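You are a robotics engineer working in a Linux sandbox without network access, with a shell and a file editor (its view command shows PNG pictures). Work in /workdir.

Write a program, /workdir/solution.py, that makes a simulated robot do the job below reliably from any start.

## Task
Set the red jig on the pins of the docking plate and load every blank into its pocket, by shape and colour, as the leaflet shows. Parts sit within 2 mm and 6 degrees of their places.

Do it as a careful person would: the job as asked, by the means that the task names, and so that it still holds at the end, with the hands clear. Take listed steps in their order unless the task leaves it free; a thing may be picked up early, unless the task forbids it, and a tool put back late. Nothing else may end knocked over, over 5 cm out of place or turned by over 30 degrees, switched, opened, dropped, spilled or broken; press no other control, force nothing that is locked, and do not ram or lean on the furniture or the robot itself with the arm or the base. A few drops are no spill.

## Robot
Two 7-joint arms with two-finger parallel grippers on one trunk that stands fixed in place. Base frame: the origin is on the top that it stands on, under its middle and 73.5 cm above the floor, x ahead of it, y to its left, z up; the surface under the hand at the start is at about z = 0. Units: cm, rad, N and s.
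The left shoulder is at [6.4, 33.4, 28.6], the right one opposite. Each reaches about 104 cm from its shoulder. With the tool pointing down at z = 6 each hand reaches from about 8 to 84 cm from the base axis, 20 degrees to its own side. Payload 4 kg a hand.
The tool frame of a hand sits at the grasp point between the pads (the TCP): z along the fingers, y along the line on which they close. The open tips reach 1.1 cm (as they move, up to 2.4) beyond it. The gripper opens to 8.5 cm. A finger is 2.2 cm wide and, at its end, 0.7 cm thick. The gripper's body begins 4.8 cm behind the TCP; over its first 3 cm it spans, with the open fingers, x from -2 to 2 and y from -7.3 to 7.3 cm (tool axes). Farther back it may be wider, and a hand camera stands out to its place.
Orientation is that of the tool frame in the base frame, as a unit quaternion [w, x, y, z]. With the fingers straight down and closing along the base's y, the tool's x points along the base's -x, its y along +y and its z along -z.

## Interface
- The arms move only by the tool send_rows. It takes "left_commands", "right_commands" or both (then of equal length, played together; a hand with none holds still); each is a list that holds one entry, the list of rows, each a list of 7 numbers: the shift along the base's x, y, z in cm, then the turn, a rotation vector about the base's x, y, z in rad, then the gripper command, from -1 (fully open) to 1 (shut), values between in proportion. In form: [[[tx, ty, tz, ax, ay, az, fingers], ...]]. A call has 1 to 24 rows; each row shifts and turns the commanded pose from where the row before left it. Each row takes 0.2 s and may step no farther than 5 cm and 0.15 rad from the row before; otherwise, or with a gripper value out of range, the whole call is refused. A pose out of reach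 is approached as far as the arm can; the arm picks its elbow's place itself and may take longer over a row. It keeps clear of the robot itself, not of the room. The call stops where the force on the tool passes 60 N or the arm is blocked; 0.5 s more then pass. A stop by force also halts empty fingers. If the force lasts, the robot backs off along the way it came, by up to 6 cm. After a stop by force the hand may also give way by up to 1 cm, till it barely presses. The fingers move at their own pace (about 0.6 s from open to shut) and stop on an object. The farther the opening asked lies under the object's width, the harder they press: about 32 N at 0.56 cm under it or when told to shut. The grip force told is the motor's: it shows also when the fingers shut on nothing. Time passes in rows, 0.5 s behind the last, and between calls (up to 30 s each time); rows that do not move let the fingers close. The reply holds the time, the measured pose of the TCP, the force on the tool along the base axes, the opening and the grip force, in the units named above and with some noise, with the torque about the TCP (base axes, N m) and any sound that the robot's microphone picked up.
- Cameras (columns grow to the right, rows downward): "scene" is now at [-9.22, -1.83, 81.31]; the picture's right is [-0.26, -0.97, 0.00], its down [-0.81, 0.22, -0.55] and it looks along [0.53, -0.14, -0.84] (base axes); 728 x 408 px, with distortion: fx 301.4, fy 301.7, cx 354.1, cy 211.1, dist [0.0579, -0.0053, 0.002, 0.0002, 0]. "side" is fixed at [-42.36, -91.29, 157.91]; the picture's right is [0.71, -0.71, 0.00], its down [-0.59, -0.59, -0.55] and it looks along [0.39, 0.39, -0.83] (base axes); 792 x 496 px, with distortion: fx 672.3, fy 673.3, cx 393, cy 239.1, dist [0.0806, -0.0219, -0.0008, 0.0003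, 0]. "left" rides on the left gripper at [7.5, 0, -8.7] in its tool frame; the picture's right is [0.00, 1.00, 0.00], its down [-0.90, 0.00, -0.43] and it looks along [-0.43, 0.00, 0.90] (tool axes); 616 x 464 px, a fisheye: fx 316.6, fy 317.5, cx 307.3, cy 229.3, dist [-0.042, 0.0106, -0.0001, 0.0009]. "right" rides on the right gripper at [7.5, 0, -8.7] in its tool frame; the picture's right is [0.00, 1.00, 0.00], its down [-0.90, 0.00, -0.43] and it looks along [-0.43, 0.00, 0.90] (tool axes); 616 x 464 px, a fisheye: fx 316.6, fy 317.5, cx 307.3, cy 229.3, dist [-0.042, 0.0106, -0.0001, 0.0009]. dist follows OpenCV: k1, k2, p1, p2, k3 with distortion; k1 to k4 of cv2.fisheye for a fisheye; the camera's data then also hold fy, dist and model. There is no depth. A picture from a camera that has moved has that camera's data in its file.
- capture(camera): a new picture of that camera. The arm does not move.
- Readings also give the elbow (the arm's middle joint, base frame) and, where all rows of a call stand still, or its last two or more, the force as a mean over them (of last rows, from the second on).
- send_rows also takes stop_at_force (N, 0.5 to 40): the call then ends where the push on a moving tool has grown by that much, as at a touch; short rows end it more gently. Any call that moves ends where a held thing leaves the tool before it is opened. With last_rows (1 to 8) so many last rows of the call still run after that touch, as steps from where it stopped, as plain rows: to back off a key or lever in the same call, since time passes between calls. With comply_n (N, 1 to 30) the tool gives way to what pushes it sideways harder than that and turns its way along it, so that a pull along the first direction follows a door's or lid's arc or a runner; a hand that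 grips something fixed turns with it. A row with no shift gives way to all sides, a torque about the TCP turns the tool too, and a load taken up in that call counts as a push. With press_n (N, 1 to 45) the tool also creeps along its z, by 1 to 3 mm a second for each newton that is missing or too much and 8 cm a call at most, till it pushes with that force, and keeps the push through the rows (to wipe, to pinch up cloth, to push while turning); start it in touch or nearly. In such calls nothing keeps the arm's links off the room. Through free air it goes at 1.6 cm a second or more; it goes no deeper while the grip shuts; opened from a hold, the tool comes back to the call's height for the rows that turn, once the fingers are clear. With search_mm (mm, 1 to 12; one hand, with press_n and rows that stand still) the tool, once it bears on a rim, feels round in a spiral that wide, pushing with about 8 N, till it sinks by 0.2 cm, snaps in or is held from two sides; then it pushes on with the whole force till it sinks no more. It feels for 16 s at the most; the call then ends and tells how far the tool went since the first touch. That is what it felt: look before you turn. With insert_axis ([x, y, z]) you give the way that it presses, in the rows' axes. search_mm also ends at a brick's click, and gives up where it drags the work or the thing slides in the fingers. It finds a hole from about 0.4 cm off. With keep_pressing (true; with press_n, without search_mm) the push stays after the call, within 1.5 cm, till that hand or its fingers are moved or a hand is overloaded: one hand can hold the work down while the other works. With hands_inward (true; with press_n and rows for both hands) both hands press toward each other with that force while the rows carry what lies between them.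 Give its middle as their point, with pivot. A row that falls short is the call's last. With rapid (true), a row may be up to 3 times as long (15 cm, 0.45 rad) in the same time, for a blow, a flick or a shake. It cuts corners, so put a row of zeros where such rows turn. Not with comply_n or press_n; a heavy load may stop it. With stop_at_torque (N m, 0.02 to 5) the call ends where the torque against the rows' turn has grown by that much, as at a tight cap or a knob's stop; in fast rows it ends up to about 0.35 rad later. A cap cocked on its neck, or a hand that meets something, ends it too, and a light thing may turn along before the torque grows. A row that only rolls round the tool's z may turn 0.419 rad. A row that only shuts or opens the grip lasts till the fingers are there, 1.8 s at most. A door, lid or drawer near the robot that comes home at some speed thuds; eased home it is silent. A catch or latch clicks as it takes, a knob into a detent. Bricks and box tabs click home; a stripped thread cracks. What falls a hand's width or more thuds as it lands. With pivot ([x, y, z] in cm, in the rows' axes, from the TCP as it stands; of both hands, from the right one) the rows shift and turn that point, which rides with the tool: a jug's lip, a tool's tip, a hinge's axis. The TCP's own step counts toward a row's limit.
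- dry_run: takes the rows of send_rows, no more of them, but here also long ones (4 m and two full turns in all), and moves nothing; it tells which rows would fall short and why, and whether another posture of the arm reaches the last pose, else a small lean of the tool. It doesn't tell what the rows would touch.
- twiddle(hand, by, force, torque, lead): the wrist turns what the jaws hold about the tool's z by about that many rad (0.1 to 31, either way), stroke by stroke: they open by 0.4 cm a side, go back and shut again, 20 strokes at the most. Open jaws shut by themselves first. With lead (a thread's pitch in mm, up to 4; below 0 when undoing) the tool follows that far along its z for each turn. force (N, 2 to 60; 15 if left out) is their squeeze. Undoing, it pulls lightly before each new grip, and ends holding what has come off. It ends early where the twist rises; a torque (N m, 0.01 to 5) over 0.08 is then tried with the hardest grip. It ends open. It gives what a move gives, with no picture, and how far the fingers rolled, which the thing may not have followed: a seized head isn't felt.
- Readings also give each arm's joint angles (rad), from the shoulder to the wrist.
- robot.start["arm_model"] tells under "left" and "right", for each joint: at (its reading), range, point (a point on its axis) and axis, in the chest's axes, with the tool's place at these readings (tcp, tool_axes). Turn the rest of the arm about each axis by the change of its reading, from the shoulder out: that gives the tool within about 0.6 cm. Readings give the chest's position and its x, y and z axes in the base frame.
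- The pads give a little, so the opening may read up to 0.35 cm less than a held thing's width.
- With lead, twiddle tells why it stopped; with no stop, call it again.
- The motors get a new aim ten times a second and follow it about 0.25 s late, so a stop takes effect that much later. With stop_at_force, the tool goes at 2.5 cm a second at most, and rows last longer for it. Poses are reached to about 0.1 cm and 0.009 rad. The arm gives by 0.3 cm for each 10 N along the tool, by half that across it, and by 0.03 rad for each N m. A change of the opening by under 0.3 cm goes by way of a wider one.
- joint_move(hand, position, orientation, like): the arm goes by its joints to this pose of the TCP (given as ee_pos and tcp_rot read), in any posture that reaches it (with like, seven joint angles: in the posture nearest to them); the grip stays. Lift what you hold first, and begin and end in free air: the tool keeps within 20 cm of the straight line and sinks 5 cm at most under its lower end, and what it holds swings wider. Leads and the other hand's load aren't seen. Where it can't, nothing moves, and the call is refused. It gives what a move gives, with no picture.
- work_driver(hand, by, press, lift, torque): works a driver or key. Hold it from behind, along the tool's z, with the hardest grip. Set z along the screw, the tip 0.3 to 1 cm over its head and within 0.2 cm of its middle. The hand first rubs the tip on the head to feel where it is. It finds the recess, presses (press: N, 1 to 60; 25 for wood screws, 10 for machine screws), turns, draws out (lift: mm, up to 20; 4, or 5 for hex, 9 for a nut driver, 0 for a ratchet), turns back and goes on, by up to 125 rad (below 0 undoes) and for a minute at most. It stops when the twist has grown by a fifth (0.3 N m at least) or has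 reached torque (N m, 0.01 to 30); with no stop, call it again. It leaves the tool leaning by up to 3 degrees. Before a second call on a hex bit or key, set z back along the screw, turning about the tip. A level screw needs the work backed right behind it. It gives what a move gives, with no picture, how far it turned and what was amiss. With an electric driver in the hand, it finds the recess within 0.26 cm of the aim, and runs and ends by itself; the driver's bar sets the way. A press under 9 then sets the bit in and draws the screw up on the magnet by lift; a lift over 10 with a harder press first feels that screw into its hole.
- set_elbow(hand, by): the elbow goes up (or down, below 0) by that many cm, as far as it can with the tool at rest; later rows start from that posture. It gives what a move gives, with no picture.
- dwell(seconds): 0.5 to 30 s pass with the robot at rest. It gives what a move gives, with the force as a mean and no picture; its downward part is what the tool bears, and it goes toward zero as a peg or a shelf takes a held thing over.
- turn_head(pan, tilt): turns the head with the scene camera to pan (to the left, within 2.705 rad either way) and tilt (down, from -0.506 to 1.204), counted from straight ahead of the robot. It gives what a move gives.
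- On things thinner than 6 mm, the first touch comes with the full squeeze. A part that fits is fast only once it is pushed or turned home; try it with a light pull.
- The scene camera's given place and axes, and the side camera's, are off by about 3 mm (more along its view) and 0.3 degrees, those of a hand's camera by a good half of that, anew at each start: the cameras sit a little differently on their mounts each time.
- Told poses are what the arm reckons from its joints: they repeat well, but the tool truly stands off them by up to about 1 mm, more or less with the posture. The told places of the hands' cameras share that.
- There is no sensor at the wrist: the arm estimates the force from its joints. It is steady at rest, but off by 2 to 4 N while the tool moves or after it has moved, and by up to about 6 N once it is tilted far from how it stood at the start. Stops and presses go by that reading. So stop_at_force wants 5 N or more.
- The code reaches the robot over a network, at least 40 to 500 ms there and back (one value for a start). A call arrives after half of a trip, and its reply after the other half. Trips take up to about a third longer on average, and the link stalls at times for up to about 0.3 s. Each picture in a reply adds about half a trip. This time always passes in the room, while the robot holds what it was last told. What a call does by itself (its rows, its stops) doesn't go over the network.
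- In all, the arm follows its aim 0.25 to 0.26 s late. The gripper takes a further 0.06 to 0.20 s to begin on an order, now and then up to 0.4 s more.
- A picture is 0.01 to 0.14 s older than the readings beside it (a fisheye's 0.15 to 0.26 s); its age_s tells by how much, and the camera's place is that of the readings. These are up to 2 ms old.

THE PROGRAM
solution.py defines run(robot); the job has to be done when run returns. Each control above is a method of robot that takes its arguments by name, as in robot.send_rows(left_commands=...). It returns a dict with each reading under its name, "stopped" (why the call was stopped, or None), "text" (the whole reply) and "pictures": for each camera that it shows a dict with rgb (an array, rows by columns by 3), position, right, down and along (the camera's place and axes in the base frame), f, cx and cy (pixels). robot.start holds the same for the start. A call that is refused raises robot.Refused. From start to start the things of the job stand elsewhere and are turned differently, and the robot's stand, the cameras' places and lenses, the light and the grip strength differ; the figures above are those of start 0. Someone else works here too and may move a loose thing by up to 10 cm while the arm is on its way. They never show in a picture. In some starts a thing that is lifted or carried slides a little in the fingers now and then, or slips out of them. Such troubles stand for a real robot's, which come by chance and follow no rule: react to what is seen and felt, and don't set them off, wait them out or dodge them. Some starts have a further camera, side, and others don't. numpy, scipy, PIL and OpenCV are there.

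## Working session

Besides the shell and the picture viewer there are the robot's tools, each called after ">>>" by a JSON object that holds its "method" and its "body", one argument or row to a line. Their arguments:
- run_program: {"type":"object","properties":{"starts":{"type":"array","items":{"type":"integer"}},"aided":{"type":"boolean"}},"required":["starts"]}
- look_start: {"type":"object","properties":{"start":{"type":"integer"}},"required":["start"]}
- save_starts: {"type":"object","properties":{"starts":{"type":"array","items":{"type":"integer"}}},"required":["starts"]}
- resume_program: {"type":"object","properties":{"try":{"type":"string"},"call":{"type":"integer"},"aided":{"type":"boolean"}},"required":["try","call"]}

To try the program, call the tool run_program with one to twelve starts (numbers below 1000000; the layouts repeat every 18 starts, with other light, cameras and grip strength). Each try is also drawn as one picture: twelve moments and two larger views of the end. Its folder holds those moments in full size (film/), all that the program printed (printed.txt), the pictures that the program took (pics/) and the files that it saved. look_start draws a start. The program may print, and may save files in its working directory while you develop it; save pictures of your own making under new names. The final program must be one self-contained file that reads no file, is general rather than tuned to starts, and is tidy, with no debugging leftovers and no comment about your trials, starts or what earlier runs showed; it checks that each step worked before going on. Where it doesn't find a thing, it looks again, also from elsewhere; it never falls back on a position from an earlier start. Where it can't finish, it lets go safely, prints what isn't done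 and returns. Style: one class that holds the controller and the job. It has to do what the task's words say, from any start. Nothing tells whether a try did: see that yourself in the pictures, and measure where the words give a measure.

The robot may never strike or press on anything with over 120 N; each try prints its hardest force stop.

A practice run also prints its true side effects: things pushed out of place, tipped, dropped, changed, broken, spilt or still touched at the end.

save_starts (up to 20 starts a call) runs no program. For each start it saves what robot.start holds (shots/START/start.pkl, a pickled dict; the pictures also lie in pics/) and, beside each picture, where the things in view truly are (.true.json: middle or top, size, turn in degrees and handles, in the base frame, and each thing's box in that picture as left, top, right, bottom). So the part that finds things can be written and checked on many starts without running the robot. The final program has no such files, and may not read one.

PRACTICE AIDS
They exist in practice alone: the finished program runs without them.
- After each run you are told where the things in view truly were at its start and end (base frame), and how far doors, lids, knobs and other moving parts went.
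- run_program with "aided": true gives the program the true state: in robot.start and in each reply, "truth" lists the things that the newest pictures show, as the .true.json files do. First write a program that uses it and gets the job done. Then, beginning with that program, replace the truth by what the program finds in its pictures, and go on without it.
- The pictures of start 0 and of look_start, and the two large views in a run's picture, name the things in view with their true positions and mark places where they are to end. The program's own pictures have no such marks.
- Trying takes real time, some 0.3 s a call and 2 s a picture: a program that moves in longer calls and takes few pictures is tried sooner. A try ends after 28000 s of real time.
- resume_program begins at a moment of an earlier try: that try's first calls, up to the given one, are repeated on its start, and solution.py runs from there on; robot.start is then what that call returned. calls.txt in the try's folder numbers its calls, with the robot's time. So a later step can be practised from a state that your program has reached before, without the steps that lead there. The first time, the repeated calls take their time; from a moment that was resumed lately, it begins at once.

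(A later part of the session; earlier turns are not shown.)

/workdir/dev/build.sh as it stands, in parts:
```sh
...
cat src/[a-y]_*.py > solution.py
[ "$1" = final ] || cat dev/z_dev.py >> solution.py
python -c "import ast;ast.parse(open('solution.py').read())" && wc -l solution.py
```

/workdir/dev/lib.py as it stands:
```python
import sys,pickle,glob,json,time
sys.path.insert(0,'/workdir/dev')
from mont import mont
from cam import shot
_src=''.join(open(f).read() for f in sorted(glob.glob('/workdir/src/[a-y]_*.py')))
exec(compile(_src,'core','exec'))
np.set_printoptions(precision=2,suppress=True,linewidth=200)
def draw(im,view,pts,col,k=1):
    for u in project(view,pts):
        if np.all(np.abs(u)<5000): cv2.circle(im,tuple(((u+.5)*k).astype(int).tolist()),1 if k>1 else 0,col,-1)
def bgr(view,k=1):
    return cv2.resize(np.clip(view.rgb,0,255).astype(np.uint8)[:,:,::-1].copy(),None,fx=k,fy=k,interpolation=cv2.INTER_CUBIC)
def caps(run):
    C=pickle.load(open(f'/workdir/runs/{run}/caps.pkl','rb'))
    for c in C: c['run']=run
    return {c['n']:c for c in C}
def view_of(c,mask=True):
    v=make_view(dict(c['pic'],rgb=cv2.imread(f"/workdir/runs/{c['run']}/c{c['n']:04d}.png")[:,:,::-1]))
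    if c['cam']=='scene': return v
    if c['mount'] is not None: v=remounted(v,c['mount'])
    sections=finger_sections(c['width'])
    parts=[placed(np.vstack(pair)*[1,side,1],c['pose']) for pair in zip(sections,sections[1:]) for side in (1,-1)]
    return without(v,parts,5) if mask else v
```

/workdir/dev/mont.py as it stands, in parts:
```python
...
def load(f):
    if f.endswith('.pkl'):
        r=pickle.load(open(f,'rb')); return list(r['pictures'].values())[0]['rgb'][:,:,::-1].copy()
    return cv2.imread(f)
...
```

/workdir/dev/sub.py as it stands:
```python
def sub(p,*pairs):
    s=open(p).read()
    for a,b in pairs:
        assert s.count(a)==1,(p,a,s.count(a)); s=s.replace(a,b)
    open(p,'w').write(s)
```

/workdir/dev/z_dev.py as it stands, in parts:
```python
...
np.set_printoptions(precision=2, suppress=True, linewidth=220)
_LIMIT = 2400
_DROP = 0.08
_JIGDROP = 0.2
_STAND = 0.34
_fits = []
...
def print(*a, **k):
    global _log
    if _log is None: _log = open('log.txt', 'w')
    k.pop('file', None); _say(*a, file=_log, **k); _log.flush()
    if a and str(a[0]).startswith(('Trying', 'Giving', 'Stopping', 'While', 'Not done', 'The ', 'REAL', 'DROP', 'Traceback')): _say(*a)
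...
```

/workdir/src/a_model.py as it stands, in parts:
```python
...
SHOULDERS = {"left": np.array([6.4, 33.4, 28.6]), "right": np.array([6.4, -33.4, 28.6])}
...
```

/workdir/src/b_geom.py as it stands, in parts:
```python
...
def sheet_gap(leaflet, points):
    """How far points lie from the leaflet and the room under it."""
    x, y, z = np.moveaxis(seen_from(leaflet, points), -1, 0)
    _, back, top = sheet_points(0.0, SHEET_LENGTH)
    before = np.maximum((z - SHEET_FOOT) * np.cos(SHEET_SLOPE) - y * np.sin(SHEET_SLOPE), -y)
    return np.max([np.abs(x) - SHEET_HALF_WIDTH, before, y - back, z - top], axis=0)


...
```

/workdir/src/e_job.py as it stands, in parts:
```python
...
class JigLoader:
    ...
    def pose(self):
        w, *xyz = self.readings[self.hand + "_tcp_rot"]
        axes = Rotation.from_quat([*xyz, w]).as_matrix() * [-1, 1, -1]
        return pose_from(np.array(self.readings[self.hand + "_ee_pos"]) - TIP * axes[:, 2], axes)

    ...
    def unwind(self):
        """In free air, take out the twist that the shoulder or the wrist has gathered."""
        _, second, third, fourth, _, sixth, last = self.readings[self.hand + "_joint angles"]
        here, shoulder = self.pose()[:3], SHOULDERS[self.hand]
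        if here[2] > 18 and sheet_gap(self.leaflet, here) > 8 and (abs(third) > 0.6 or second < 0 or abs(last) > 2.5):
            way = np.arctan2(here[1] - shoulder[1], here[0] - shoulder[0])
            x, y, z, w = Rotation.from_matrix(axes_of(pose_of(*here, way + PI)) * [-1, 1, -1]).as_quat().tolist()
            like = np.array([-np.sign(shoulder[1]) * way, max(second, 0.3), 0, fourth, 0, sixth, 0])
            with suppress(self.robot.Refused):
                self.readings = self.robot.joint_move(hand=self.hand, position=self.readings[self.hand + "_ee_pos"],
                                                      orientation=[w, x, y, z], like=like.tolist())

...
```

```bash
cd /workdir && cat dev/mock.py; python - <<'E'
import pickle
s=pickle.load(open('shots/0/start.pkl','rb'))
for h in ('left','right'):
    print(h, [ (j['at'],j['range']) for j in s['arm_model'][h]['joints']] if 'joints' in s['arm_model'][h] else s['arm_model'][h])
E
```

```text
"""Kinematic stand-in for the robot: tests planning only."""
from lib import *
import sys,copy
L=pickle.load(open('dev/layouts.pkl','rb'))
class Mock:
    class Refused(Exception): pass
    def __init__(s,lay,seed):
        s.start=copy.deepcopy(lay['start']); s.r=copy.deepcopy(s.start); s.things=[]; s.held=None; s.rows=0; s.calls=0; s.caps=0
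        rng=np.random.default_rng(seed)
        for t in lay['things']:
            kind='jig' if t['name']=='red jig' else t['name'].split()[0]
            s.things.append(SimpleNamespace(kind=kind,pose=pose_of(*t['centre'][:2],1.0 if kind=='jig' else 1.4,np.radians(t['yaw']))))
        s.rng=rng
    def hp(s,h):
        w,*xyz=s.r[h+'_tcp_rot']; A=Rotation.from_quat([*xyz,w]).as_matrix()*[-1,1,-1]
        return pose_from(np.array(s.r[h+'_ee_pos'])-TIP*A[:,2],A)
    def send_rows(s,**k):
        h='left' if 'left_commands' in k else 'right'; rows=k[h+'_commands'][0]; assert 1<=len(rows)<=24; s.rows+=len(rows)+2.5; s.calls+=1
        s.r=dict(s.r,stopped=None)
        for row in rows:
            assert np.linalg.norm(row[:3])<=5 and np.linalg.norm(row[3:6])<=0.15 and -1<=row[6]<=1,row
            w,*xyz=s.r[h+'_tcp_rot']; q=(Rotation.from_rotvec(row[3:6])*Rotation.from_quat([*xyz,w])).as_quat()
            s.r[h+'_tcp_rot']=[q[3],*q[:3]]; s.r[h+'_ee_pos']=list(np.array(s.r[h+'_ee_pos'])+row[:3])
            o=(1-row[6])*4.25; p=s.hp(h)
            if s.held and s.held[0]==h:
                t=s.held[1]; t.pose=combined(p,s.held[2]); floor=1.0 if t.kind=='jig' else 1.4
                if polygon_gap(PLATE,seen_from(s.job.plate,t.pose))<0: floor=1.8 if t.kind=='jig' else 2.6
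                if t.pose[2]<floor-1e-3:
                    s.r[h+'_ee_pos'][2]+=floor-t.pose[2]; t.pose[2]=floor; s.r['stopped']='force'; break
                if o>0.1: s.held=None; s.r[h+'_grip_width']=o
            elif o<0.1:
                t=min(s.things,key=lambda t:np.linalg.norm(t.pose[:2]-p[:2])); s.held=(h,t,combined(inverse(p),t.pose)); s.r[h+'_grip_width']=s.job._plan.width
            else: s.r[h+'_grip_width']=o
        s.r[h+'_elbow']=[0,0,99]
        return s.r
    def dry_run(s,**k): s.calls+=1; return dict(text='ok')
    def set_elbow(s,**k): return s.r
    joint_move=set_elbow
class Job(JigLoader):
    def __init__(s,robot,lay): super().__init__(robot); s.lay=lay; s.log=[]
    def find_fixtures(s): s.plate,s.leaflet=s.lay['plate'],s.lay['leaflet']
    def find_jig(s,v): s.jig=SimpleNamespace(kind='jig',pose=[t for t in s.robot.things if t.kind=='jig'][0].pose.copy())
    def capture(s): s.robot.caps+=1; return s.pose()
    def calibrate(s): s.look_round(s.jig.pose[:3],(16,8,12)); s.mounts[s.hand]=np.zeros(6)
    def measure_plate(s): s.look_round(s.plate[:3],(15,15))
    def note_blanks(s,p,expected=()):
        c=placed([(2,0,0)],p)[0]
        for t in s.robot.things:
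            if t.kind!='jig' and t.pose[2]<1.5 and np.linalg.norm(t.pose[:2]-c[:2])<10+p[2]:
                s.loose=[b for b in s.loose if np.linalg.norm(b.pose[:2]-t.pose[:2])>1]+[SimpleNamespace(kind=t.kind,pose=t.pose.copy(),score=1,pixel=.1)]
    def observe(s,thing):
        v=s.capture()
        if thing.kind=='jig': return thing
        s.note_blanks(v); return min(s.loose,key=lambda b:np.linalg.norm(b.pose[:2]-thing.pose[:2]))
    def grip(s,plan):
        s._plan=plan; s.log.append(f"{plan.kind[:3]}{'' if plan.hand=='right' else 'L'}{'' if plan.place is not None else '*'}:{plan.pick[5]:.2f}/{plan.cost:.0f}".replace(':0.00',':').replace(':-0.00',':')); return super().grip(plan)
    def find_astray(s): s.look_round(s.astray.pose[:3],(10,10,10)); s.note_blanks(s.pose()); s.astray=None
    def aim(s,i): s.capture(); return s.load.place
    def sight_jig(s,v,n): return n
    def sits_in_pocket(s,i,v): return any(t.kind==POCKETS[i][0] and apart(t.pose,s.target_of(i))[0]<.1 for t in s.robot.things)
def trial(n,moves=0,seed=0):
    lay=L[n]; R=Mock(lay,seed); J=Job(R,lay); R.job=J; t0=time.time()
    if moves:
        J.find_fixtures(); J.find_jig(0); B=[t for t in R.things if t.kind!='jig']
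        for t in R.rng.choice(B,moves,replace=False):
            for _ in range(50):
                a=R.rng.uniform(0,2*PI); p=t.pose+pose_of(*(R.rng.uniform(4,10)*np.array([np.cos(a),np.sin(a)])),0,R.rng.uniform(-1,1))
                J.loose=[u for u in B if u is not t]
                if J.gaps(placed(regular(12,2.3),raised(p,-1))[None],J.solids()).min()>0.3 and p[0]>3: t.pose=p; break
        J.loose=[]
    J.run()
    print(f'== {n} seed {seed} seated {len(J.seated)} cpu {time.time()-t0:.0f} sim {R.rows*.2:.0f} calls {R.calls} caps {R.caps} surveys {J.surveys}',' '.join(J.log),flush=True)
    return J
if __name__=='__main__':
    moves=int(sys.argv[1]); seed=int(sys.argv[2])
    for n in map(int,sys.argv[3:]): trial(n,moves,seed)
left {'at': [0.7676, 0.41888, -0.06562, 1.54165, 0.02845, 1.18141, 2.30314], 'range': [[-3.05433, 3.05433], [-2.19911, 2.19911], [-3.05433, 3.05433], [0.03491, 2.53073], [-3.05433, 3.05433], [-2.04204, 2.04204], [-3.05433, 3.05433]], 'point': [[6.0, 33.0, -12.83], [6.37, 33.39, 0.0], [12.97, 27.9, 19.22], [18.66, 21.53, 38.46], [31.09, 6.76, 30.57], [37.63, -0.54, 26.56], [37.62, -0.57, 9.81]], 'axis': [[0.0, 0.0, -1.0], [0.6944, 0.7196, 0.0], [0.2927, -0.2824, 0.9135], [0.736, 0.6765, -0.0267], [0.6187, -0.6881, -0.3791], [0.7435, 0.6687, -0.0004], [0.0001, -0.0007, -1.0]], 'slides': [False, False, False, False, False, False, False], 'tcp': [37.62, -0.58, -4.39], 'tool_axes': [[-1.0, -0.0002, -0.0001], [-0.0002, 1.0, -0.0007], [0.0001, -0.0007, -1.0]]}
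right {'at': [-0.61017, 0.44419, 0.16266, 1.47899, -0.07435, 1.22313, -2.35794], 'range': [[-3.05433, 3.05433], [-2.19911, 2.19911], [-3.05433, 3.05433], [0.03491, 2.53073], [-3.05433, 3.05433], [-2.04204, 2.04204], [-3.05433, 3.05433]], 'point': [[6.0, -33.0, -12.83], [5.69, -33.44, 0.0], [12.74, -39.14, 19.0], [20.58, -43.86, 37.95], [34.92, -57.22, 30.83], [42.0, -64.23, 27.24], [42.03, -64.23, 10.49]], 'axis': [[0.0, 0.0, 1.0], [0.573, 0.8195, 0.0], [-0.3521, 0.2462, -0.903], [0.6853, 0.725, -0.0696], [-0.6671, 0.6631, 0.3395], [0.7051, 0.7091, 0.0003], [-0.0012, 0.0008, 1.0]], 'slides': [False, False, False, False, False, False, False], 'tcp': [42.05, -64.24, -3.71], 'tool_axes': [[-1.0, -0.0011, -0.0012], [-0.0011, 1.0, -0.0008], [0.0012, -0.0008, -1.0]]}
```

```bash
cd /workdir && python - <<'E'
import sys; sys.path.insert(0,'dev')
from sub import sub
sub('src/e_job.py',
("""        here, shoulder = self.pose()[:3], SHOULDERS[self.hand]
        if here[2] > 18 and sheet_gap(self.leaflet, here) > 8 and (abs(third) > 0.6 or second < 0 or abs(last) > 2.5):
""","""        here, shoulder = self.pose()[:3], SHOULDERS[self.hand]
        twisted = second < 0 or abs(third) > 0.6 or sixth < 0 or abs(last) > 2.5
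        if twisted and here[2] > 18 and sheet_gap(self.leaflet, here) > 8:
"""),
("0, fourth, 0, sixth, 0])","0, fourth, 0, abs(sixth), 0])"))
sub('dev/z_dev.py',("_LIMIT = 2400","_LIMIT = 20000"),("_DROP = 0.08","_DROP = 0"),("_JIGDROP = 0.2","_JIGDROP = 0"),("_STAND = 0.34","_STAND = 0"))
E
dev/build.sh; cp -r src dev/src_015; python dev/mock.py 0 0 2 3 | cut -c1-250
```

```text
1603 solution.py
The jig is docked and loaded.
== 2 seed 0 seated 15 cpu 10 sim 376 calls 200 caps 64 surveys 1 jigL:-0.17/0 whi:/-2 whi:/-2 whi:/-2 whi:/-1 blu:/-2 yel:/-2 yel:-0.35/1 blu:/-1 gol:/-2 bla:/-2 gol:/-2 bla:-0.17/0 bee:/-2 bee:-0.17/-1 bee*:-0.78/13 bee:-0.35/1
The jig is docked and loaded.
== 3 seed 0 seated 15 cpu 11 sim 363 calls 194 caps 64 surveys 1 jigL:/-1 whi:/-2 whi:/-2 whi:/-2 whi:/-0 blu:/-2 yel:/-2 yel:-0.17/-0 blu:/-2 gol:/-2 bla:-0.17/0 gol:/-1 bla:-0.35/1 bee:/-1 bee:/-2 bee*:-0.78/15 bee:-0.35/0
```

>>> {"method": "run_program", "body": {
  "starts": [2000,2001,2006,2007,2008,2010],
  "aided": false
}}

```text
start 2000: the program ran to its end; ended at 477 s after 269 calls; force stops 0; side effects: none; picture: runs/015_start2000/film.png
truly, at the start (base frame, cm): red jig middle [28.0, 34.8, 1.7], turned -178.0 degrees; white name blank middle [46.3, -40.3, 0.7], turned -100.0 degrees; white name blank middle [21.3, -5.8, 0.7], turned 158.0 degrees; white name blank middle [52.0, -17.8, 0.7], turned -97.0 degrees; white name blank middle [45.9, -29.9, 0.7], turned -115.0 degrees; blue hexagon blank middle [49.4, -9.2, 0.7], turned 137.0 degrees; yellow hexagon blank middle [33.1, -39.5, 0.7], turned 38.0 degrees; yellow hexagon blank middle [18.7, -23.2, 0.7], turned 169.0 degrees; blue hexagon blank middle [63.6, -24.2, 0.7], turned 22.0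 degrees; gold round blank middle [28.9, -17.4, 0.7], turned 112.0 degrees; black round blank middle [24.8, -24.0, 0.7], turned -102.0 degrees; gold round blank middle [37.1, -12.7, 0.7], turned 25.0 degrees; black round blank middle [32.6, -25.0, 0.7], turned -55.0 degrees; beech shield blank middle [40.0, -25.7, 0.7], turned -80.0 degrees; beech shield blank middle [15.3, -30.0, 0.7], turned 81.0 degrees; beech shield blank middle [30.7, -11.6, 0.7], turned -39.0 degrees
truly, at the end (base frame, cm): red jig middle [36.0, 6.0, 2.5], turned -90.0 degrees; white name blank middle [44.1, -2.7, 1.9], turned 90.0 degrees; white name blank middle [44.2, 3.1, 1.9], turned 90.0 degrees; white name blank middle [44.2, 8.9, 1.9], turned -90.0 degrees; white name blank middle [44.3, 14.8, 1.9], turned -90.0 degrees; blue hexagon blank middle [39.6, -2.7, 1.9], turned 30.0 degrees; yellow hexagon blank middle [39.6, 8.9, 1.9], turned 150.0 degrees; yellow hexagon blank middle [39.6, 3.1, 1.9], turned -90.0 degrees; blue hexagon blank middle [39.7, 14.7, 1.9], turned 90.0 degrees; gold round blank middle [32.4, 3.2, 1.9], turned 142.0 degrees; black round blank middle [32.4, -2.7, 1.9], turned -132.0 degrees; gold round blank middle [32.4, 14.7, 1.9], turned 54.0 degrees; black round blank middle [32.4, 8.9, 1.9], turned -26.0 degrees; beech shield blank middle [27.8, 14.8, 1.9], turned 89.0 degrees; beech shield blank middle [27.8, 3.0, 1.9], turned -90.0 degrees; beech shield blank middle [27.9, 8.9, 1.9], turned -90.0 degrees
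The jig is docked and loaded.
REAL 690 s, calls 269, cpu 36, mem 185 MB

start 2001: the program ran to its end; ended at 502 s after 268 calls; force stops 0; side effects: none; picture: runs/015_start2001/film.png
truly, at the start (base frame, cm): red jig middle [36.0, 35.1, 1.7], turned 76.0 degrees; white name blank middle [45.2, -38.8, 0.7], turned 61.0 degrees; white name blank middle [13.2, 1.3, 0.7], turned 47.0 degrees; white name blank middle [51.8, -21.2, 0.7], turned 154.0 degrees; white name blank middle [31.6, -31.6, 0.7], turned -128.0 degrees; blue hexagon blank middle [44.7, -13.6, 0.7], turned 148.0 degrees; yellow hexagon blank middle [34.0, -39.6, 0.7], turned -14.0 degrees; yellow hexagon blank middle [19.9, -16.7, 0.7], turned -124.0 degrees; blue hexagon blank middle [45.5, -22.1, 0.7], turned 47.0 degrees; gold round blank middle [28.1, -19.1, 0.7], turned 92.0 degrees; black round blank middle [25.9, -26.2, 0.7], turned -130.0 degrees; gold round blank middle [21.0, -2.9, 0.7], turned -162.0 degrees; black round blank middle [25.9, -33.4, 0.7], turned -28.0 degrees; beech shield blank middle [33.3, -25.7, 0.7], turned -137.0 degrees; beech shield blank middle [15.3, -33.8, 0.7], turned -61.0 degrees; beech shield blank middle [30.3, -11.8, 0.7], turned -41.0 degrees
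truly, at the end (base frame, cm): red jig middle [36.0, 6.0, 2.5], turned -90.0 degrees; white name blank middle [44.2, 3.1, 1.9], turned 90.0 degrees; white name blank middle [44.2, 8.9, 1.9], turned -90.0 degrees; white name blank middle [44.2, 14.7, 1.9], turned -90.0 degrees; white name blank middle [44.2, -2.7, 1.9], turned 90.0 degrees; blue hexagon blank middle [39.6, -2.6, 1.9], turned 90.0 degrees; yellow hexagon blank middle [39.6, 8.9, 1.9], turned -30.0 degrees; yellow hexagon blank middle [39.6, 3.2, 1.9], turned -30.0 degrees; blue hexagon blank middle [39.6, 14.7, 1.9], turned 90.0 degrees; gold round blank middle [32.4, 3.1, 1.9], turned 122.0 degrees; black round blank middle [32.4, 8.9, 1.9], turned -130.0 degrees; gold round blank middle [32.4, 14.8, 1.9], turned -162.0 degrees; black round blank middle [32.4, -2.6, 1.9], turned 3.0 degrees; beech shield blank middle [27.8, 8.9, 1.9], turned -90.0 degrees; beech shield blank middle [27.8, 3.0, 1.9], turned -89.0 degrees; beech shield blank middle [27.9, 14.8, 1.9], turned 90.0 degrees
The jig is docked and loaded.
REAL 693 s, calls 268, cpu 37, mem 183 MB

start 2006: the program ran to its end; ended at 1420 s after 797 calls; force stops 0; side effects: none; picture: runs/015_start2006/film.png
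truly, at the start (base frame, cm): red jig middle [40.1, 47.0, 1.7], turned -88.0 degrees; white name blank middle [34.5, -25.1, 0.7], turned -45.0 degrees; white name blank middle [28.2, -13.8, 0.7], turned 42.0 degrees; white name blank middle [50.7, -16.5, 0.7], turned 120.0 degrees; white name blank middle [45.5, -26.7, 0.7], turned -8.0 degrees; blue hexagon blank middle [51.1, 3.4, 0.7], turned 23.0 degrees; yellow hexagon blank middle [37.4, -33.9, 0.7], turned -135.0 degrees; yellow hexagon blank middle [21.5, -20.9, 0.7], turned 36.0 degrees; blue hexagon blank middle [44.4, -20.6, 0.7], turned -112.0 degrees; gold round blank middle [28.7, -20.4, 0.7], turned -71.0 degrees; black round blank middle [14.9, -14.0, 0.7], turned 88.0 degrees; gold round blank middle [27.3, -8.0, 0.7], turned -87.0 degrees; black round blank middle [34.5, -17.2, 0.7], turned 168.0 degrees; beech shield blank middle [34.0, -7.8, 0.7], turned 20.0 degrees; beech shield blank middle [14.7, -37.4, 0.7], turned -92.0 degrees; beech shield blank middle [40.8, -9.4, 0.7], turned -67.0 degrees
truly, at the end (base frame, cm): red jig middle [36.0, 11.0, 2.5], turned -90.0 degrees; white name blank middle [44.2, 19.7, 1.9], turned -90.0 degrees; white name blank middle [44.2, 8.1, 1.9], turned 90.0 degrees; white name blank middle [44.2, 13.9, 1.9], turned -90.0 degrees; white name blank middle [44.2, 2.3, 1.9], turned 90.0 degrees; blue hexagon blank middle [39.6, 2.3, 1.9], turned 30.0 degrees; yellow hexagon blank middle [39.6, 13.8, 1.9], turned -90.0 degrees; yellow hexagon blank middle [39.6, 8.1, 1.9], turned 150.0 degrees; blue hexagon blank middle [39.6, 19.6, 1.9], turned -30.0 degrees; gold round blank middle [32.4, 8.0, 1.9], turned -42.0 degrees; black round blank middle [32.4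, 2.3, 1.9], turned 28.0 degrees; gold round blank middle [32.4, 19.7, 1.9], turned -87.0 degrees; black round blank middle [32.4, 13.9, 1.9], turned -162.0 degrees; beech shield blank middle [27.8, 19.7, 1.9], turned 90.0 degrees; beech shield blank middle [10.5, -37.1, 0.7], turned 131.0 degrees; beech shield blank middle [27.7, 13.8, 1.9], turned -90.0 degrees
Trying again: the grip on the beech piece missed.
Trying again: the beech piece slipped out of the fingers.
Giving this up for now: no beech piece that a hand can take was found.
Giving this up for now: no beech piece that a hand can take was found.
Giving this up for now: no beech piece that a hand can take was found.
Not done: pocket 15 lacks its beech blank.
REAL 1711 s, calls 792, cpu 179, mem 221 MB

start 2007: the program ran to its end; ended at 658 s after 298 calls; force stops 0; side effects: none; picture: runs/015_start2007/film.png
truly, at the start (base frame, cm): red jig middle [24.0, 8.8, 1.7], turned -62.0 degrees; white name blank middle [31.3, -71.8, 0.7], turned -97.0 degrees; white name blank middle [0.6, -40.7, 0.7], turned -59.0 degrees; white name blank middle [39.2, -46.6, 0.7], turned -87.0 degrees; white name blank middle [29.1, -62.2, 0.7], turned -142.0 degrees; blue hexagon blank middle [33.5, -43.6, 0.7], turned -82.0 degrees; yellow hexagon blank middle [3.1, -66.2, 0.7], turned -86.0 degrees; yellow hexagon blank middle [6.4, -53.0, 0.7], turned -37.0 degrees; blue hexagon blank middle [37.0, -60.0, 0.7], turned 132.0 degrees; gold round blank middle [19.5, -55.2, 0.7], turned 160.0 degrees; black round blank middle [13.5, -63.9, 0.7], turned -24.0 degrees; gold round blank middle [12.1, -27.6, 0.7], turned 0.0 degrees; black round blank middle [13.4, -58.4, 0.7], turned -125.0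 degrees; beech shield blank middle [16.0, -42.2, 0.7], turned -138.0 degrees; beech shield blank middle [22.5, -71.6, 0.7], turned 83.0 degrees; beech shield blank middle [40.1, -41.4, 0.7], turned 9.0 degrees
truly, at the end (base frame, cm): red jig middle [26.0, -24.0, 2.5], turned -90.0 degrees; white name blank middle [34.2, -26.9, 1.9], turned 90.0 degrees; white name blank middle [34.2, -32.7, 1.9], turned 90.0 degrees; white name blank middle [34.3, -15.4, 1.9], turned -90.0 degrees; white name blank middle [34.2, -21.2, 1.9], turned -90.0 degrees; blue hexagon blank middle [29.6, -32.7, 1.9], turned -30.0 degrees; yellow hexagon blank middle [29.6, -21.2, 1.9], turned 30.0 degrees; yellow hexagon blank middle [29.6, -26.9, 1.9], turned 30.0 degrees; blue hexagon blank middle [29.6, -15.3, 1.9], turned -151.0 degrees; gold round blank middle [22.4, -15.3, 1.9], turned -111.0 degrees; black round blank middle [22.4, -32.7, 1.9], turned 65.0 degrees; gold round blank middle [22.4, -26.9, 1.9], turned -1.0 degrees; black round blank middle [22.4, -21.1, 1.9], turned -64.0 degrees; beech shield blank middle [17.8, -27.0, 1.9], turned -90.0 degrees; beech shield blank middle [17.9, -21.2, 1.9], turned -90.0 degrees; beech shield blank middle [17.8, -15.2, 1.9], turned 90.0 degrees
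Trying again: the white piece slipped out of the fingers.
The jig is docked and loaded.
REAL 808 s, calls 298, cpu 54, mem 179 MB

start 2008: the program ran to its end; ended at 417 s after 189 calls; force stops 0; side effects: none; picture: runs/015_start2008/film.png
truly, at the start (base frame, cm): red jig middle [36.8, 45.4, 1.7], turned -55.0 degrees; white name blank middle [52.0, -30.0, 0.7], turned -176.0 degrees; white name blank middle [25.6, -15.4, 0.7], turned 153.0 degrees; white name blank middle [48.3, -19.9, 0.7], turned -35.0 degrees; white name blank middle [38.9, -33.1, 0.7], turned -89.0 degrees; blue hexagon blank middle [48.2, -11.7, 0.7], turned 68.0 degrees; yellow hexagon blank middle [31.7, -40.2, 0.7], turned -1.0 degrees; yellow hexagon blank middle [14.1, -17.3, 0.7], turned 141.0 degrees; blue hexagon blank middle [44.7, -31.2, 0.7], turned 164.0 degrees; gold round blank middle [26.7, -21.1, 0.7], turned -178.0 degrees; black round blank middle [21.6, -31.4, 0.7], turned -106.0 degrees; gold round blank middle [33.8, -10.4, 0.7], turned 72.0 degrees; black round blank middle [31.5, -30.8, 0.7], turned -60.0 degrees; beech shield blank middle [37.6, -18.8, 0.7], turned -140.0 degrees; beech shield blank middle [16.0, -36.4, 0.7], turned -135.0 degrees; beech shield blank middle [42.9, -9.9, 0.7], turned -9.0 degrees
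truly, at the end (base frame, cm): red jig middle [36.0, 6.0, 2.5], turned -90.0 degrees; white name blank middle [52.0, -30.0, 0.7], turned -176.0 degrees; white name blank middle [25.6, -15.4, 0.7], turned 153.0 degrees; white name blank middle [48.3, -19.9, 0.7], turned -35.0 degrees; white name blank middle [38.9, -33.1, 0.7], turned -89.0 degrees; blue hexagon blank middle [48.2, -11.7, 0.7], turned 68.0 degrees; yellow hexagon blank middle [31.7, -40.2, 0.7], turned -1.0 degrees; yellow hexagon blank middle [14.1, -17.3, 0.7], turned 141.0 degrees; blue hexagon blank middle [44.7, -31.2, 0.7], turned 164.0 degrees; gold round blank middle [26.7, -21.1, 0.7], turned -178.0 degrees; black round blank middle [21.6, -31.4, 0.7], turned -106.0 degrees; gold round blank middle [33.8, -10.4, 0.7], turned 72.0 degrees; black round blank middle [31.5, -30.8, 0.7], turned -60.0 degrees; beech shield blank middle [37.6, -18.8, 0.7], turned -140.0 degrees; beech shield blank middle [16.0, -36.4, 0.7], turned -135.0 degrees; beech shield blank middle [42.9, -9.9, 0.7], turned -9.0 degrees
Trying again: the jig piece doesn't go home.
Trying again: the jig piece doesn't go home.
Trying again: the jig piece doesn't go home.
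Trying again: the jig piece doesn't go home.
Trying again: the jig piece slipped out of the fingers.
Trying again: the jig piece doesn't go home.
Trying again: the jig piece doesn't go home.
Trying again: the jig piece doesn't go home.
Not done: the jig isn't on its pins; pocket 1 lacks its white blank; pocket 2 lacks its white blank; pocket 3 lacks its white blank; pocket 4 lacks its white blank; pocket 5 lacks its blue blank; pocket 6 lacks its yellow blank; pocket 7 lacks its yellow blank; pocket 8 lacks its blue blank; pocket 9 lacks its gold blank; pocket 10 lacks its black blank; pocket 11 lacks its gold blank; pocket 12 lacks its black blank; pocket 13 lacks its beech blank; pocket 14 lacks its beech blank; pocket 15 lacks its beech blank.
REAL 596 s, calls 189, cpu 11, mem 150 MB

start 2010: the program ran to its end; ended at 541 s after 269 calls; force stops 0; side effects: none; picture: runs/015_start2010/film.png
truly, at the start (base frame, cm): red jig middle [27.9, 43.6, 1.7], turned 75.0 degrees; white name blank middle [28.0, -23.5, 0.7], turned -24.0 degrees; white name blank middle [24.0, -10.3, 0.7], turned -111.0 degrees; white name blank middle [51.3, -13.0, 0.7], turned -18.0 degrees; white name blank middle [36.2, -28.8, 0.7], turned -87.0 degrees; blue hexagon blank middle [43.8, -11.9, 0.7], turned -93.0 degrees; yellow hexagon blank middle [23.8, -37.3, 0.7], turned 8.0 degrees; yellow hexagon blank middle [6.8, -13.5, 0.7], turned -152.0 degrees; blue hexagon blank middle [38.8, -17.3, 0.7], turned -124.0 degrees; gold round blank middle [27.7, -15.9, 0.7], turned -102.0 degrees; black round blank middle [8.4, -22.1, 0.7], turned -85.0 degrees; gold round blank middle [14.9, -3.4, 0.7], turned -87.0 degrees; black round blank middle [18.9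, -22.1, 0.7], turned -99.0 degrees; beech shield blank middle [30.0, -9.2, 0.7], turned -11.0 degrees; beech shield blank middle [2.5, -23.4, 0.7], turned 111.0 degrees; beech shield blank middle [40.0, -5.0, 0.7], turned -5.0 degrees
truly, at the end (base frame, cm): red jig middle [31.0, 11.0, 2.5], turned -90.0 degrees; white name blank middle [39.2, 2.2, 1.9], turned 90.0 degrees; white name blank middle [39.3, 13.9, 1.9], turned -90.0 degrees; white name blank middle [39.2, 8.1, 1.9], turned 90.0 degrees; white name blank middle [39.2, 19.7, 1.9], turned -90.0 degrees; blue hexagon blank middle [34.7, 19.7, 1.9], turned -30.0 degrees; yellow hexagon blank middle [34.6, 13.9, 1.9], turned -90.0 degrees; yellow hexagon blank middle [34.7, 8.1, 1.9], turned -30.0 degrees; blue hexagon blank middle [34.6, 2.3, 1.9], turned -151.0 degrees; gold round blank middle [27.4, 8.1, 1.9], turned -72.0 degrees; black round blank middle [27.4, 2.3, 1.9], turned -56.0 degrees; gold round blank middle [27.4, 19.7, 1.9], turned -87.0 degrees; black round blank middle [27.4, 13.9, 1.9], turned -130.0 degrees; beech shield blank middle [22.8, 19.8, 1.9], turned 90.0 degrees; beech shield blank middle [22.8, 7.9, 1.9], turned -90.0 degrees; beech shield blank middle [22.8, 13.8, 1.9], turned -90.0 degrees
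Trying again: the yellow piece doesn't seem to sit right.
The jig is docked and loaded.
REAL 699 s, calls 269, cpu 31, mem 182 MB
```

```bash
cd /workdir; grep -v capture runs/015_start2008/log.txt | sed -E 's/ q \[[^]]*\]//' | cut -c1-330 | head -70
```

```text
FIXTURES [35.88  6.1   0.8  -1.57  0.    0.  ] [54.88  4.45  0.   -1.53  0.    0.  ]
  [1] t8/7 _run_code/use/park/unwind joint_move r 0 [ 42.825 -33.51   29.3     3.138  -0.      0.002] w 8.51 F [0.9, -1.7, 1.3]  
  [3] t10/11 travel/follow/move/send  r 8 [ 45.96  -48.03   28.01    3.138   0.      0.   ] w 8.51 F [-1.5, -1.9, 2.2]  
  [5] t16/15 travel/follow/move/send  l 24 [44.813 27.2   24.14   2.796  0.004  0.003] w 8.51 F [1.4, 0.0, 0.0]  
  [6] t21/20 travel/follow/move/send  l 21 [36.688 45.826 17.1   -0.954 -0.002 -0.001] w 8.51 F [0.2, 1.7, 0.9]  
  [9] t26/28 travel/follow/move/send  l 17 [36.871 45.825  9.04  -2.757  0.002 -0.   ] w 8.51 F [-0.7, -0.3, 1.7]  
  [12] t30/34 travel/follow/move/send  l 17 [36.853 45.834 12.93   1.728 -0.002 -0.001] w 8.51 F [0.3, 0.2, -0.8]  
CALIB left [ 0.1953  0.1715 -0.186  -0.0049 -0.002  -0.0003] [36.895 45.447  1.8    5.315  0.     0.   ] 
  [15] t34/41 travel/follow/move/send  l 14 [35.807  6.159 15.77   0.595  0.004 -0.001] w 8.51 F [1.0, 0.3, 0.6]  
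  [18] t40/48 travel/follow/move/send  l 24 [35.789  6.193 15.77  -2.777  0.001  0.008] w 8.51 F [-0.1, -0.6, 0.2]  
  [19] t42/51 travel/follow/move/send  l 7 [35.791  6.207 15.78  -2.09  -0.003  0.006] w 8.51 F [-0.5, 1.8, 2.1]  
  [22] t45/55 travel/follow/move/send  l 6 [35.828  6.164 20.82  -2.092  0.001 -0.003] w 8.51 F [1.1, -0.4, 1.5]  
  [25] t51/62 travel/follow/move/send  l 24 [35.856  6.232 20.78   1.291 -0.003  0.002] w 8.51 F [0.3, -0.3, -0.1]  
  [26] t53/64 travel/follow/move/send  l 7 [35.746  6.227 20.81   0.595 -0.002 -0.001] w 8.51 F [0.4, -0.1, 2.4]  
PLATE [36.11   5.994  0.8   -1.571  0.     0.   ] [55.1   4.25  0.   -1.54  0.    0.  ]
PLAN ('jig', 'left', 0.5, 1.8, array([36.89, 45.45,  2.28,  2.17,  0.  ,  0.  ]), array([36.11,  5.99,  2.28,  1.57,  0.  ,  0.  ]), '')
  [29] t57/70 take/follow/move/send  l 16 [36.916 45.591 13.22   2.174 -0.     0.004] w 4.26 F [-1.2, 0.0, 0.3]  
PLAN ('jig', 'left', -2.2, 1.8, array([36.86, 45.44,  2.27,  2.17,  0.  , -0.  ]), array([36.11,  5.99,  2.28,  1.57,  0.  ,  0.  ]), '')
  [32] t64/78 take/grip/move/send  l 24 [36.874 45.549  2.23   2.177  0.    -0.004] w 4.26 F [0.2, -0.6, 1.4]  
  [33] t65/80 take/grip/set_fingers/send  l 2 [36.857 45.527  2.24   2.174  0.003 -0.005] w 1.75 F [0.6, -1.2, 0.2]  
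  [34] t70/88 grip/follow/move/send  l 24 [36.04   7.5    4.48   1.585  0.008 -0.017] w 1.79 F [0.3, 25.0, 7.1]  
  [35] t71/89 grip/follow/move/send  l 1 [36.04   7.49   4.48   1.585  0.008 -0.017] w 1.79 F [0.2, 24.5, 6.4]  
AIM jig [-0.088 -0.055  0.429  3.141 -0.002 -0.007] 
  [37] t73/93 put/lower/move/send  l 14 [36.016  7.334  4.361  1.582  0.006 -0.023] w 1.75 F [0.5, -0.4, -3.4] stopped in row 3 (left hand): the force on the tool changed by as much as was asked; the commanded pose now lies on the row's line, as far along as the tool got 
LOWER 2.13 [-0.04  1.25]
  [38] t75/96 bring/put/move/send  l 7 [36.043  6.223  4.48   1.571 -0.001 -0.001] w 1.75 F [-1.0, 0.6, -2.6]  
AIM jig [ 0.283 -0.033  0.333 -3.141  0.006 -0.   ] 
  [40] t78/101 put/lower/move/send  l 12 [36.03   5.76   2.98   1.571  0.008  0.   ] w 1.75 F [0.0, 0.0, -4.7] stopped in row 10 (left hand): the force on the tool changed by as much as was asked; the commanded pose now lies on the row's line, as far along as the tool got 
LOWER 0.85 [-0.05  0.05]
  [41] t84/112 bring2/bring/put/send  l 2 [35.977  5.787  2.96   1.564  0.001 -0.007] w 1.79 F [2.6, -0.6, -2.9] stopped in row 2 (left hand): it sank and bears again, or is held from two sides; the commanded pose is now the measured one time_s: 84.2
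  [42] t86/116 bring/put/move/send  l 6 [36.037  5.657  4.31   1.568  0.001  0.001] w 1.79 F [-0.2, -0.4, -5.0]  
Trying again: the jig piece doesn't go home.
  [44] t92/124 carry/follow/move/send  l 24 [36.982 45.248  4.35   2.177  0.01  -0.006] w 1.79 F [-0.2, -0.4, -5.4]  
  [45] t95/129 set_down/lower/move/send  l 13 [37.026 45.242  2.17   2.177  0.001 -0.002] w 1.75 F [0.8, -0.8, -4.3] stopped in row 12 (left hand): the force on the tool changed by as much as was asked; the commanded pose now lies on the row's line, as far along as the tool got 
LOWER 0.54 [0.03 0.05]
  [46] t96/131 set_down/release/set_fingers/send  l 2 [37.034 45.252  2.17   2.179  0.011 -0.003] w 2.55 F [-0.6, -1.2, 1.9]  
  [47] t99/133 set_down/release/move/send  l 9 [37.085 45.312  8.51   2.177  0.007 -0.001] w 2.55 F [0.8, 0.2, 0.6]  
  [48] t101/135 find_astray/rise/move/send  l 8 [37.095 45.322 16.54   2.177  0.007 -0.001] w 2.55 F [0.6, 0.4, 0.7]  
  [50] t103/137 travel/follow/move/send  l 5 [36.922 45.474 16.51   2.177 -0.002 -0.001] w 2.55 F [1.0, 1.1, -0.1]  
ASTRAY [] [36.98 45.52  1.78  5.32 -0.    0.  ]
PLAN ('jig', 'left', 0.3, 1.8, array([36.98, 45.52,  2.26,  2.18,  0.  , -0.  ]), array([36.11,  5.99,  2.28,  1.57,  0.  ,  0.  ]), '')
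  [53] t106/142 take/follow/move/send  l 5 [37.02  45.51  13.26   2.177  0.     0.   ] w 4.26 F [0.4, -1.1, 0.2]  
PLAN ('jig', 'left', -2.2, 1.8, array([37.  , 45.5 ,  2.28,  2.18,  0.  , -0.  ]), array([36.11,  5.99,  2.28,  1.57,  0.  ,  0.  ]), '')
  [56] t112/149 take/grip/move/send  l 24 [37.044 45.479  2.23   2.177 -0.003 -0.008] w 4.26 F [0.0, -0.9, 2.6]  
  [57] t114/152 take/grip/set_fingers/send  l 2 [37.008 45.487  2.33   2.177  0.    -0.009] w 1.79 F [-2.3, -0.7, 1.5]  
  [58] t119/158 grip/follow/move/send  l 24 [36.19   7.354  4.241  1.582  0.008 -0.023] w 1.79 F [2.6, 18.7, 0.9]  
  [59] t120/160 grip/follow/move/send  l 1 [36.19   7.354  4.241  1.582  0.008 -0.023] w 1.79 F [3.0, 19.6, 1.0]  
AIM jig [ 0.142 -0.08   0.498  3.141  0.004  0.029] 
  [61] t122/164 put/lower/move/send  l 15 [36.16   7.327  4.13   1.582  0.013 -0.016] w 1.79 F [0.2, 1.2, -0.5] stopped in row 3 (left hand): the force on the tool changed by as much as was asked; the commanded pose now lies on the row's line, as far along as the tool got 
LOWER 1.83 [0.13 1.47]
  [62] t134/184 bring2/bring/put/send  l 2 [36.456  8.043  3.94   1.596  0.014 -0.014] w 1.75 F [-2.4, -0.1, 6.0]  time_s: 133.8
  [63] t136/187 bring/put/move/send  l 8 [36.237  7.263  4.38   1.596  0.006  0.003] w 1.79 F [3.7, 25.1, 4.3]  
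AIM jig [ 0.259 -0.084  0.48   3.141  0.012  0.06 ] 
  [65] t138/190 put/lower/move/send  l 15 [36.16   7.213  4.181  1.593  0.009  0.02 ] w 1.79 F [-0.3, -0.7, -5.8] stopped in row 4 (left hand): the force on the tool changed by as much as was asked; the commanded pose now lies on the row's line, as far along as the tool got 
LOWER 1.90 [0.14 1.48]
  [66] t140/193 bring/put/move/send  l 7 [36.157  6.893  4.622  1.582  0.01   0.041] w 1.79 F [0.0, 18.6, 1.5]  
Trying again: the jig piece doesn't go home.
  [68] t145/201 carry/follow/move/send  l 24 [36.89  44.179  4.336  2.164  0.013  0.073] w 1.79 F [1.1, -1.5, -4.4]  
  [69] t149/205 set_down/lower/move/send  l 14 [37.122 45.282  2.314  2.18   0.007  0.056] w 1.75 F [1.8, -0.1, -2.5] stopped in row 13 (left hand): the force on the tool changed by as much as was asked; the commanded pose now lies on the row's line, as far along as the tool got 
LOWER 0.53 [0.04 0.05]
  [70] t150/206 set_down/release/set_fingers/send  l 2 [37.109 45.268  2.324  2.18   0.009  0.057] w 2.55 F [-0.4, -0.8, 0.2]  
  [71] t152/208 set_down/release/move/send  l 9 [36.879 45.548  8.654  2.181  0.009  0.056] w 2.55 F [-0.7, -1.1, 0.7]  
  [72] t155/210 find_astray/rise/move/send  l 8 [36.889 45.568 16.614  2.181  0.009  0.056] w 2.55 F [0.0, 1.2, 0.0]  
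  [74] t156/213 travel/follow/move/send  l 5 [37.041 45.514 16.48   2.179  0.004  0.   ] w 2.55 F [1.9, -0.7, 2.1]  
ASTRAY [] [36.98 45.74  1.78  5.32  0.    0.  ]
PLAN ('jig', 'left', 0.3, 1.8, array([36.98, 45.74,  2.26,  2.18, -0.  , -0.  ]), array([36.11,  5.99,  2.28,  1.57,  0.  ,  0.  ]), '')
  [77] t159/217 take/follow/move/send  l 5 [36.941 45.72  13.28   2.179 -0.004  0.003] w 4.26 F [0.2, -0.7, 2.8]  
PLAN ('jig', 'left', -2.2, 1.8, array([36.97, 45.72,  2.3 ,  2.18,  0.  , -0.  ]), array([36.11,  5.99,  2.28,  1.57,  0.  ,  0.  ]), '')
  [80] t166/225 take/grip/move/send  l 24 [36.951 45.764  2.27   2.181  0.004  0.   ] w 4.26 F [0.6, -0.8, 1.2]  
  [81] t168/228 take/grip/set_fingers/send  l 2 [36.941 45.754  2.28   2.181  0.004  0.   ] w 1.75 F [0.8, -2.1, 0.6]  
```

```bash
cd /workdir && grep -n -E "^(Trying|Giving|PLAN|ASTRAY|MAP|AIM|LOWER|SEAT)" runs/015_start2006/log.txt | cut -c1-220 | sed -n '95,150p'
```

```text
279:LOWER 0.01 [ 0.05 -0.03]
283:SEAT 12 beech True 1.00 55 [ 0.03 -0.01  0.    0.    0.    0.  ] 
284:PLAN ('beech', 'right', 0.6, 2.6, array([40.71, -9.01,  0.7 , -1.18,  0.  ,  0.  ]), array([27.88, 14.24,  1.9 , -1.57,  0.  ,  0.  ]), '')
287:MAP beech(41,-9)0.83 beech(15,-37)0.85
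288:PLAN ('beech', 'right', -2.2, 2.6, array([40.69, -9.02,  0.7 , -1.18,  0.  ,  0.  ]), array([27.88, 14.24,  1.9 , -1.57,  0.  ,  0.  ]), '')
293:AIM 13 beech jig [ 0.006 -0.033  0.026  0.001] 100 0.98 blank [ 0.055  0.042 -0.018 -0.003] 69 0.96 
295:LOWER 0.35 [ 0.02 -0.02]
300:SEAT 13 beech True 1.00 55 [-0.06 -0.03  0.   -0.    0.    0.  ] 
301:PLAN ('beech', 'right', 14.7, 3.6, array([ 14.11, -37.47,   1.41,   3.1 ,   0.  ,  -0.52]), array([27.23,  7.94,  2.61,  3.14,  0.  , -0.52]), '')
304:MAP beech(15,-37)0.80
305:PLAN ('beech', 'right', 12.1, 3.6, array([ 14.11, -37.47,   1.41,   3.1 ,   0.  ,  -0.52]), array([27.23,  7.94,  2.61,  3.14,  0.  , -0.52]), '')
310:Trying again: the grip on the beech piece missed.
311:PLAN ('beech', 'right', 12.1, 3.6, array([ 14.11, -37.47,   1.41,   3.1 ,   0.  ,  -0.52]), array([27.23,  7.94,  2.61,  3.14,  0.  , -0.52]), '')
314:MAP beech(12,-38)0.80
315:PLAN ('beech', 'right', 21.0, 3.6, array([ 11.54, -37.82,   1.38,   2.52,   0.  ,  -0.78]), None, '')
318:MAP beech(12,-38)0.77
319:PLAN ('beech', 'right', 18.8, 3.6, array([ 11.52, -37.78,   1.63,   2.5 ,  -0.  ,  -0.78]), array([27.13,  7.94,  2.83,  3.14,  0.  , -0.78]), '')
324:Trying again: the beech piece slipped out of the fingers.
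333:MAP beech(11,-37)0.80
334:MAP beech(11,-37)0.80
335:MAP beech(11,-37)0.80
336:ASTRAY [('beech', array([ 10.55, -37.21,   1.4 ,   2.29,   0.  ,   0.  ]), np.float64(0.8), '')] [36.08 10.91  1.8   4.71  0.    0.  ]
337:PLAN None
341:MAP beech(11,-37)0.80
342:PLAN None
345:MAP beech(11,-37)0.80
346:PLAN None
349:MAP beech(11,-37)0.80
350:PLAN None
353:MAP beech(11,-37)0.80
354:PLAN None
358:MAP beech(11,-37)0.80
359:PLAN None
362:MAP beech(11,-37)0.80
363:PLAN None
366:MAP beech(11,-37)0.80
367:PLAN None
370:MAP beech(11,-37)0.80
371:PLAN None
374:MAP beech(11,-37)0.80
375:PLAN None
378:MAP beech(11,-37)0.80
379:PLAN None
383:MAP beech(11,-37)0.80
384:PLAN None
387:MAP beech(11,-37)0.80
388:PLAN None
391:MAP beech(11,-37)0.80
392:PLAN None
395:MAP beech(11,-37)0.80
396:PLAN None
399:MAP beech(11,-37)0.80
400:PLAN None
404:MAP beech(11,-37)0.80
405:PLAN None
408:MAP beech(11,-37)0.80
```

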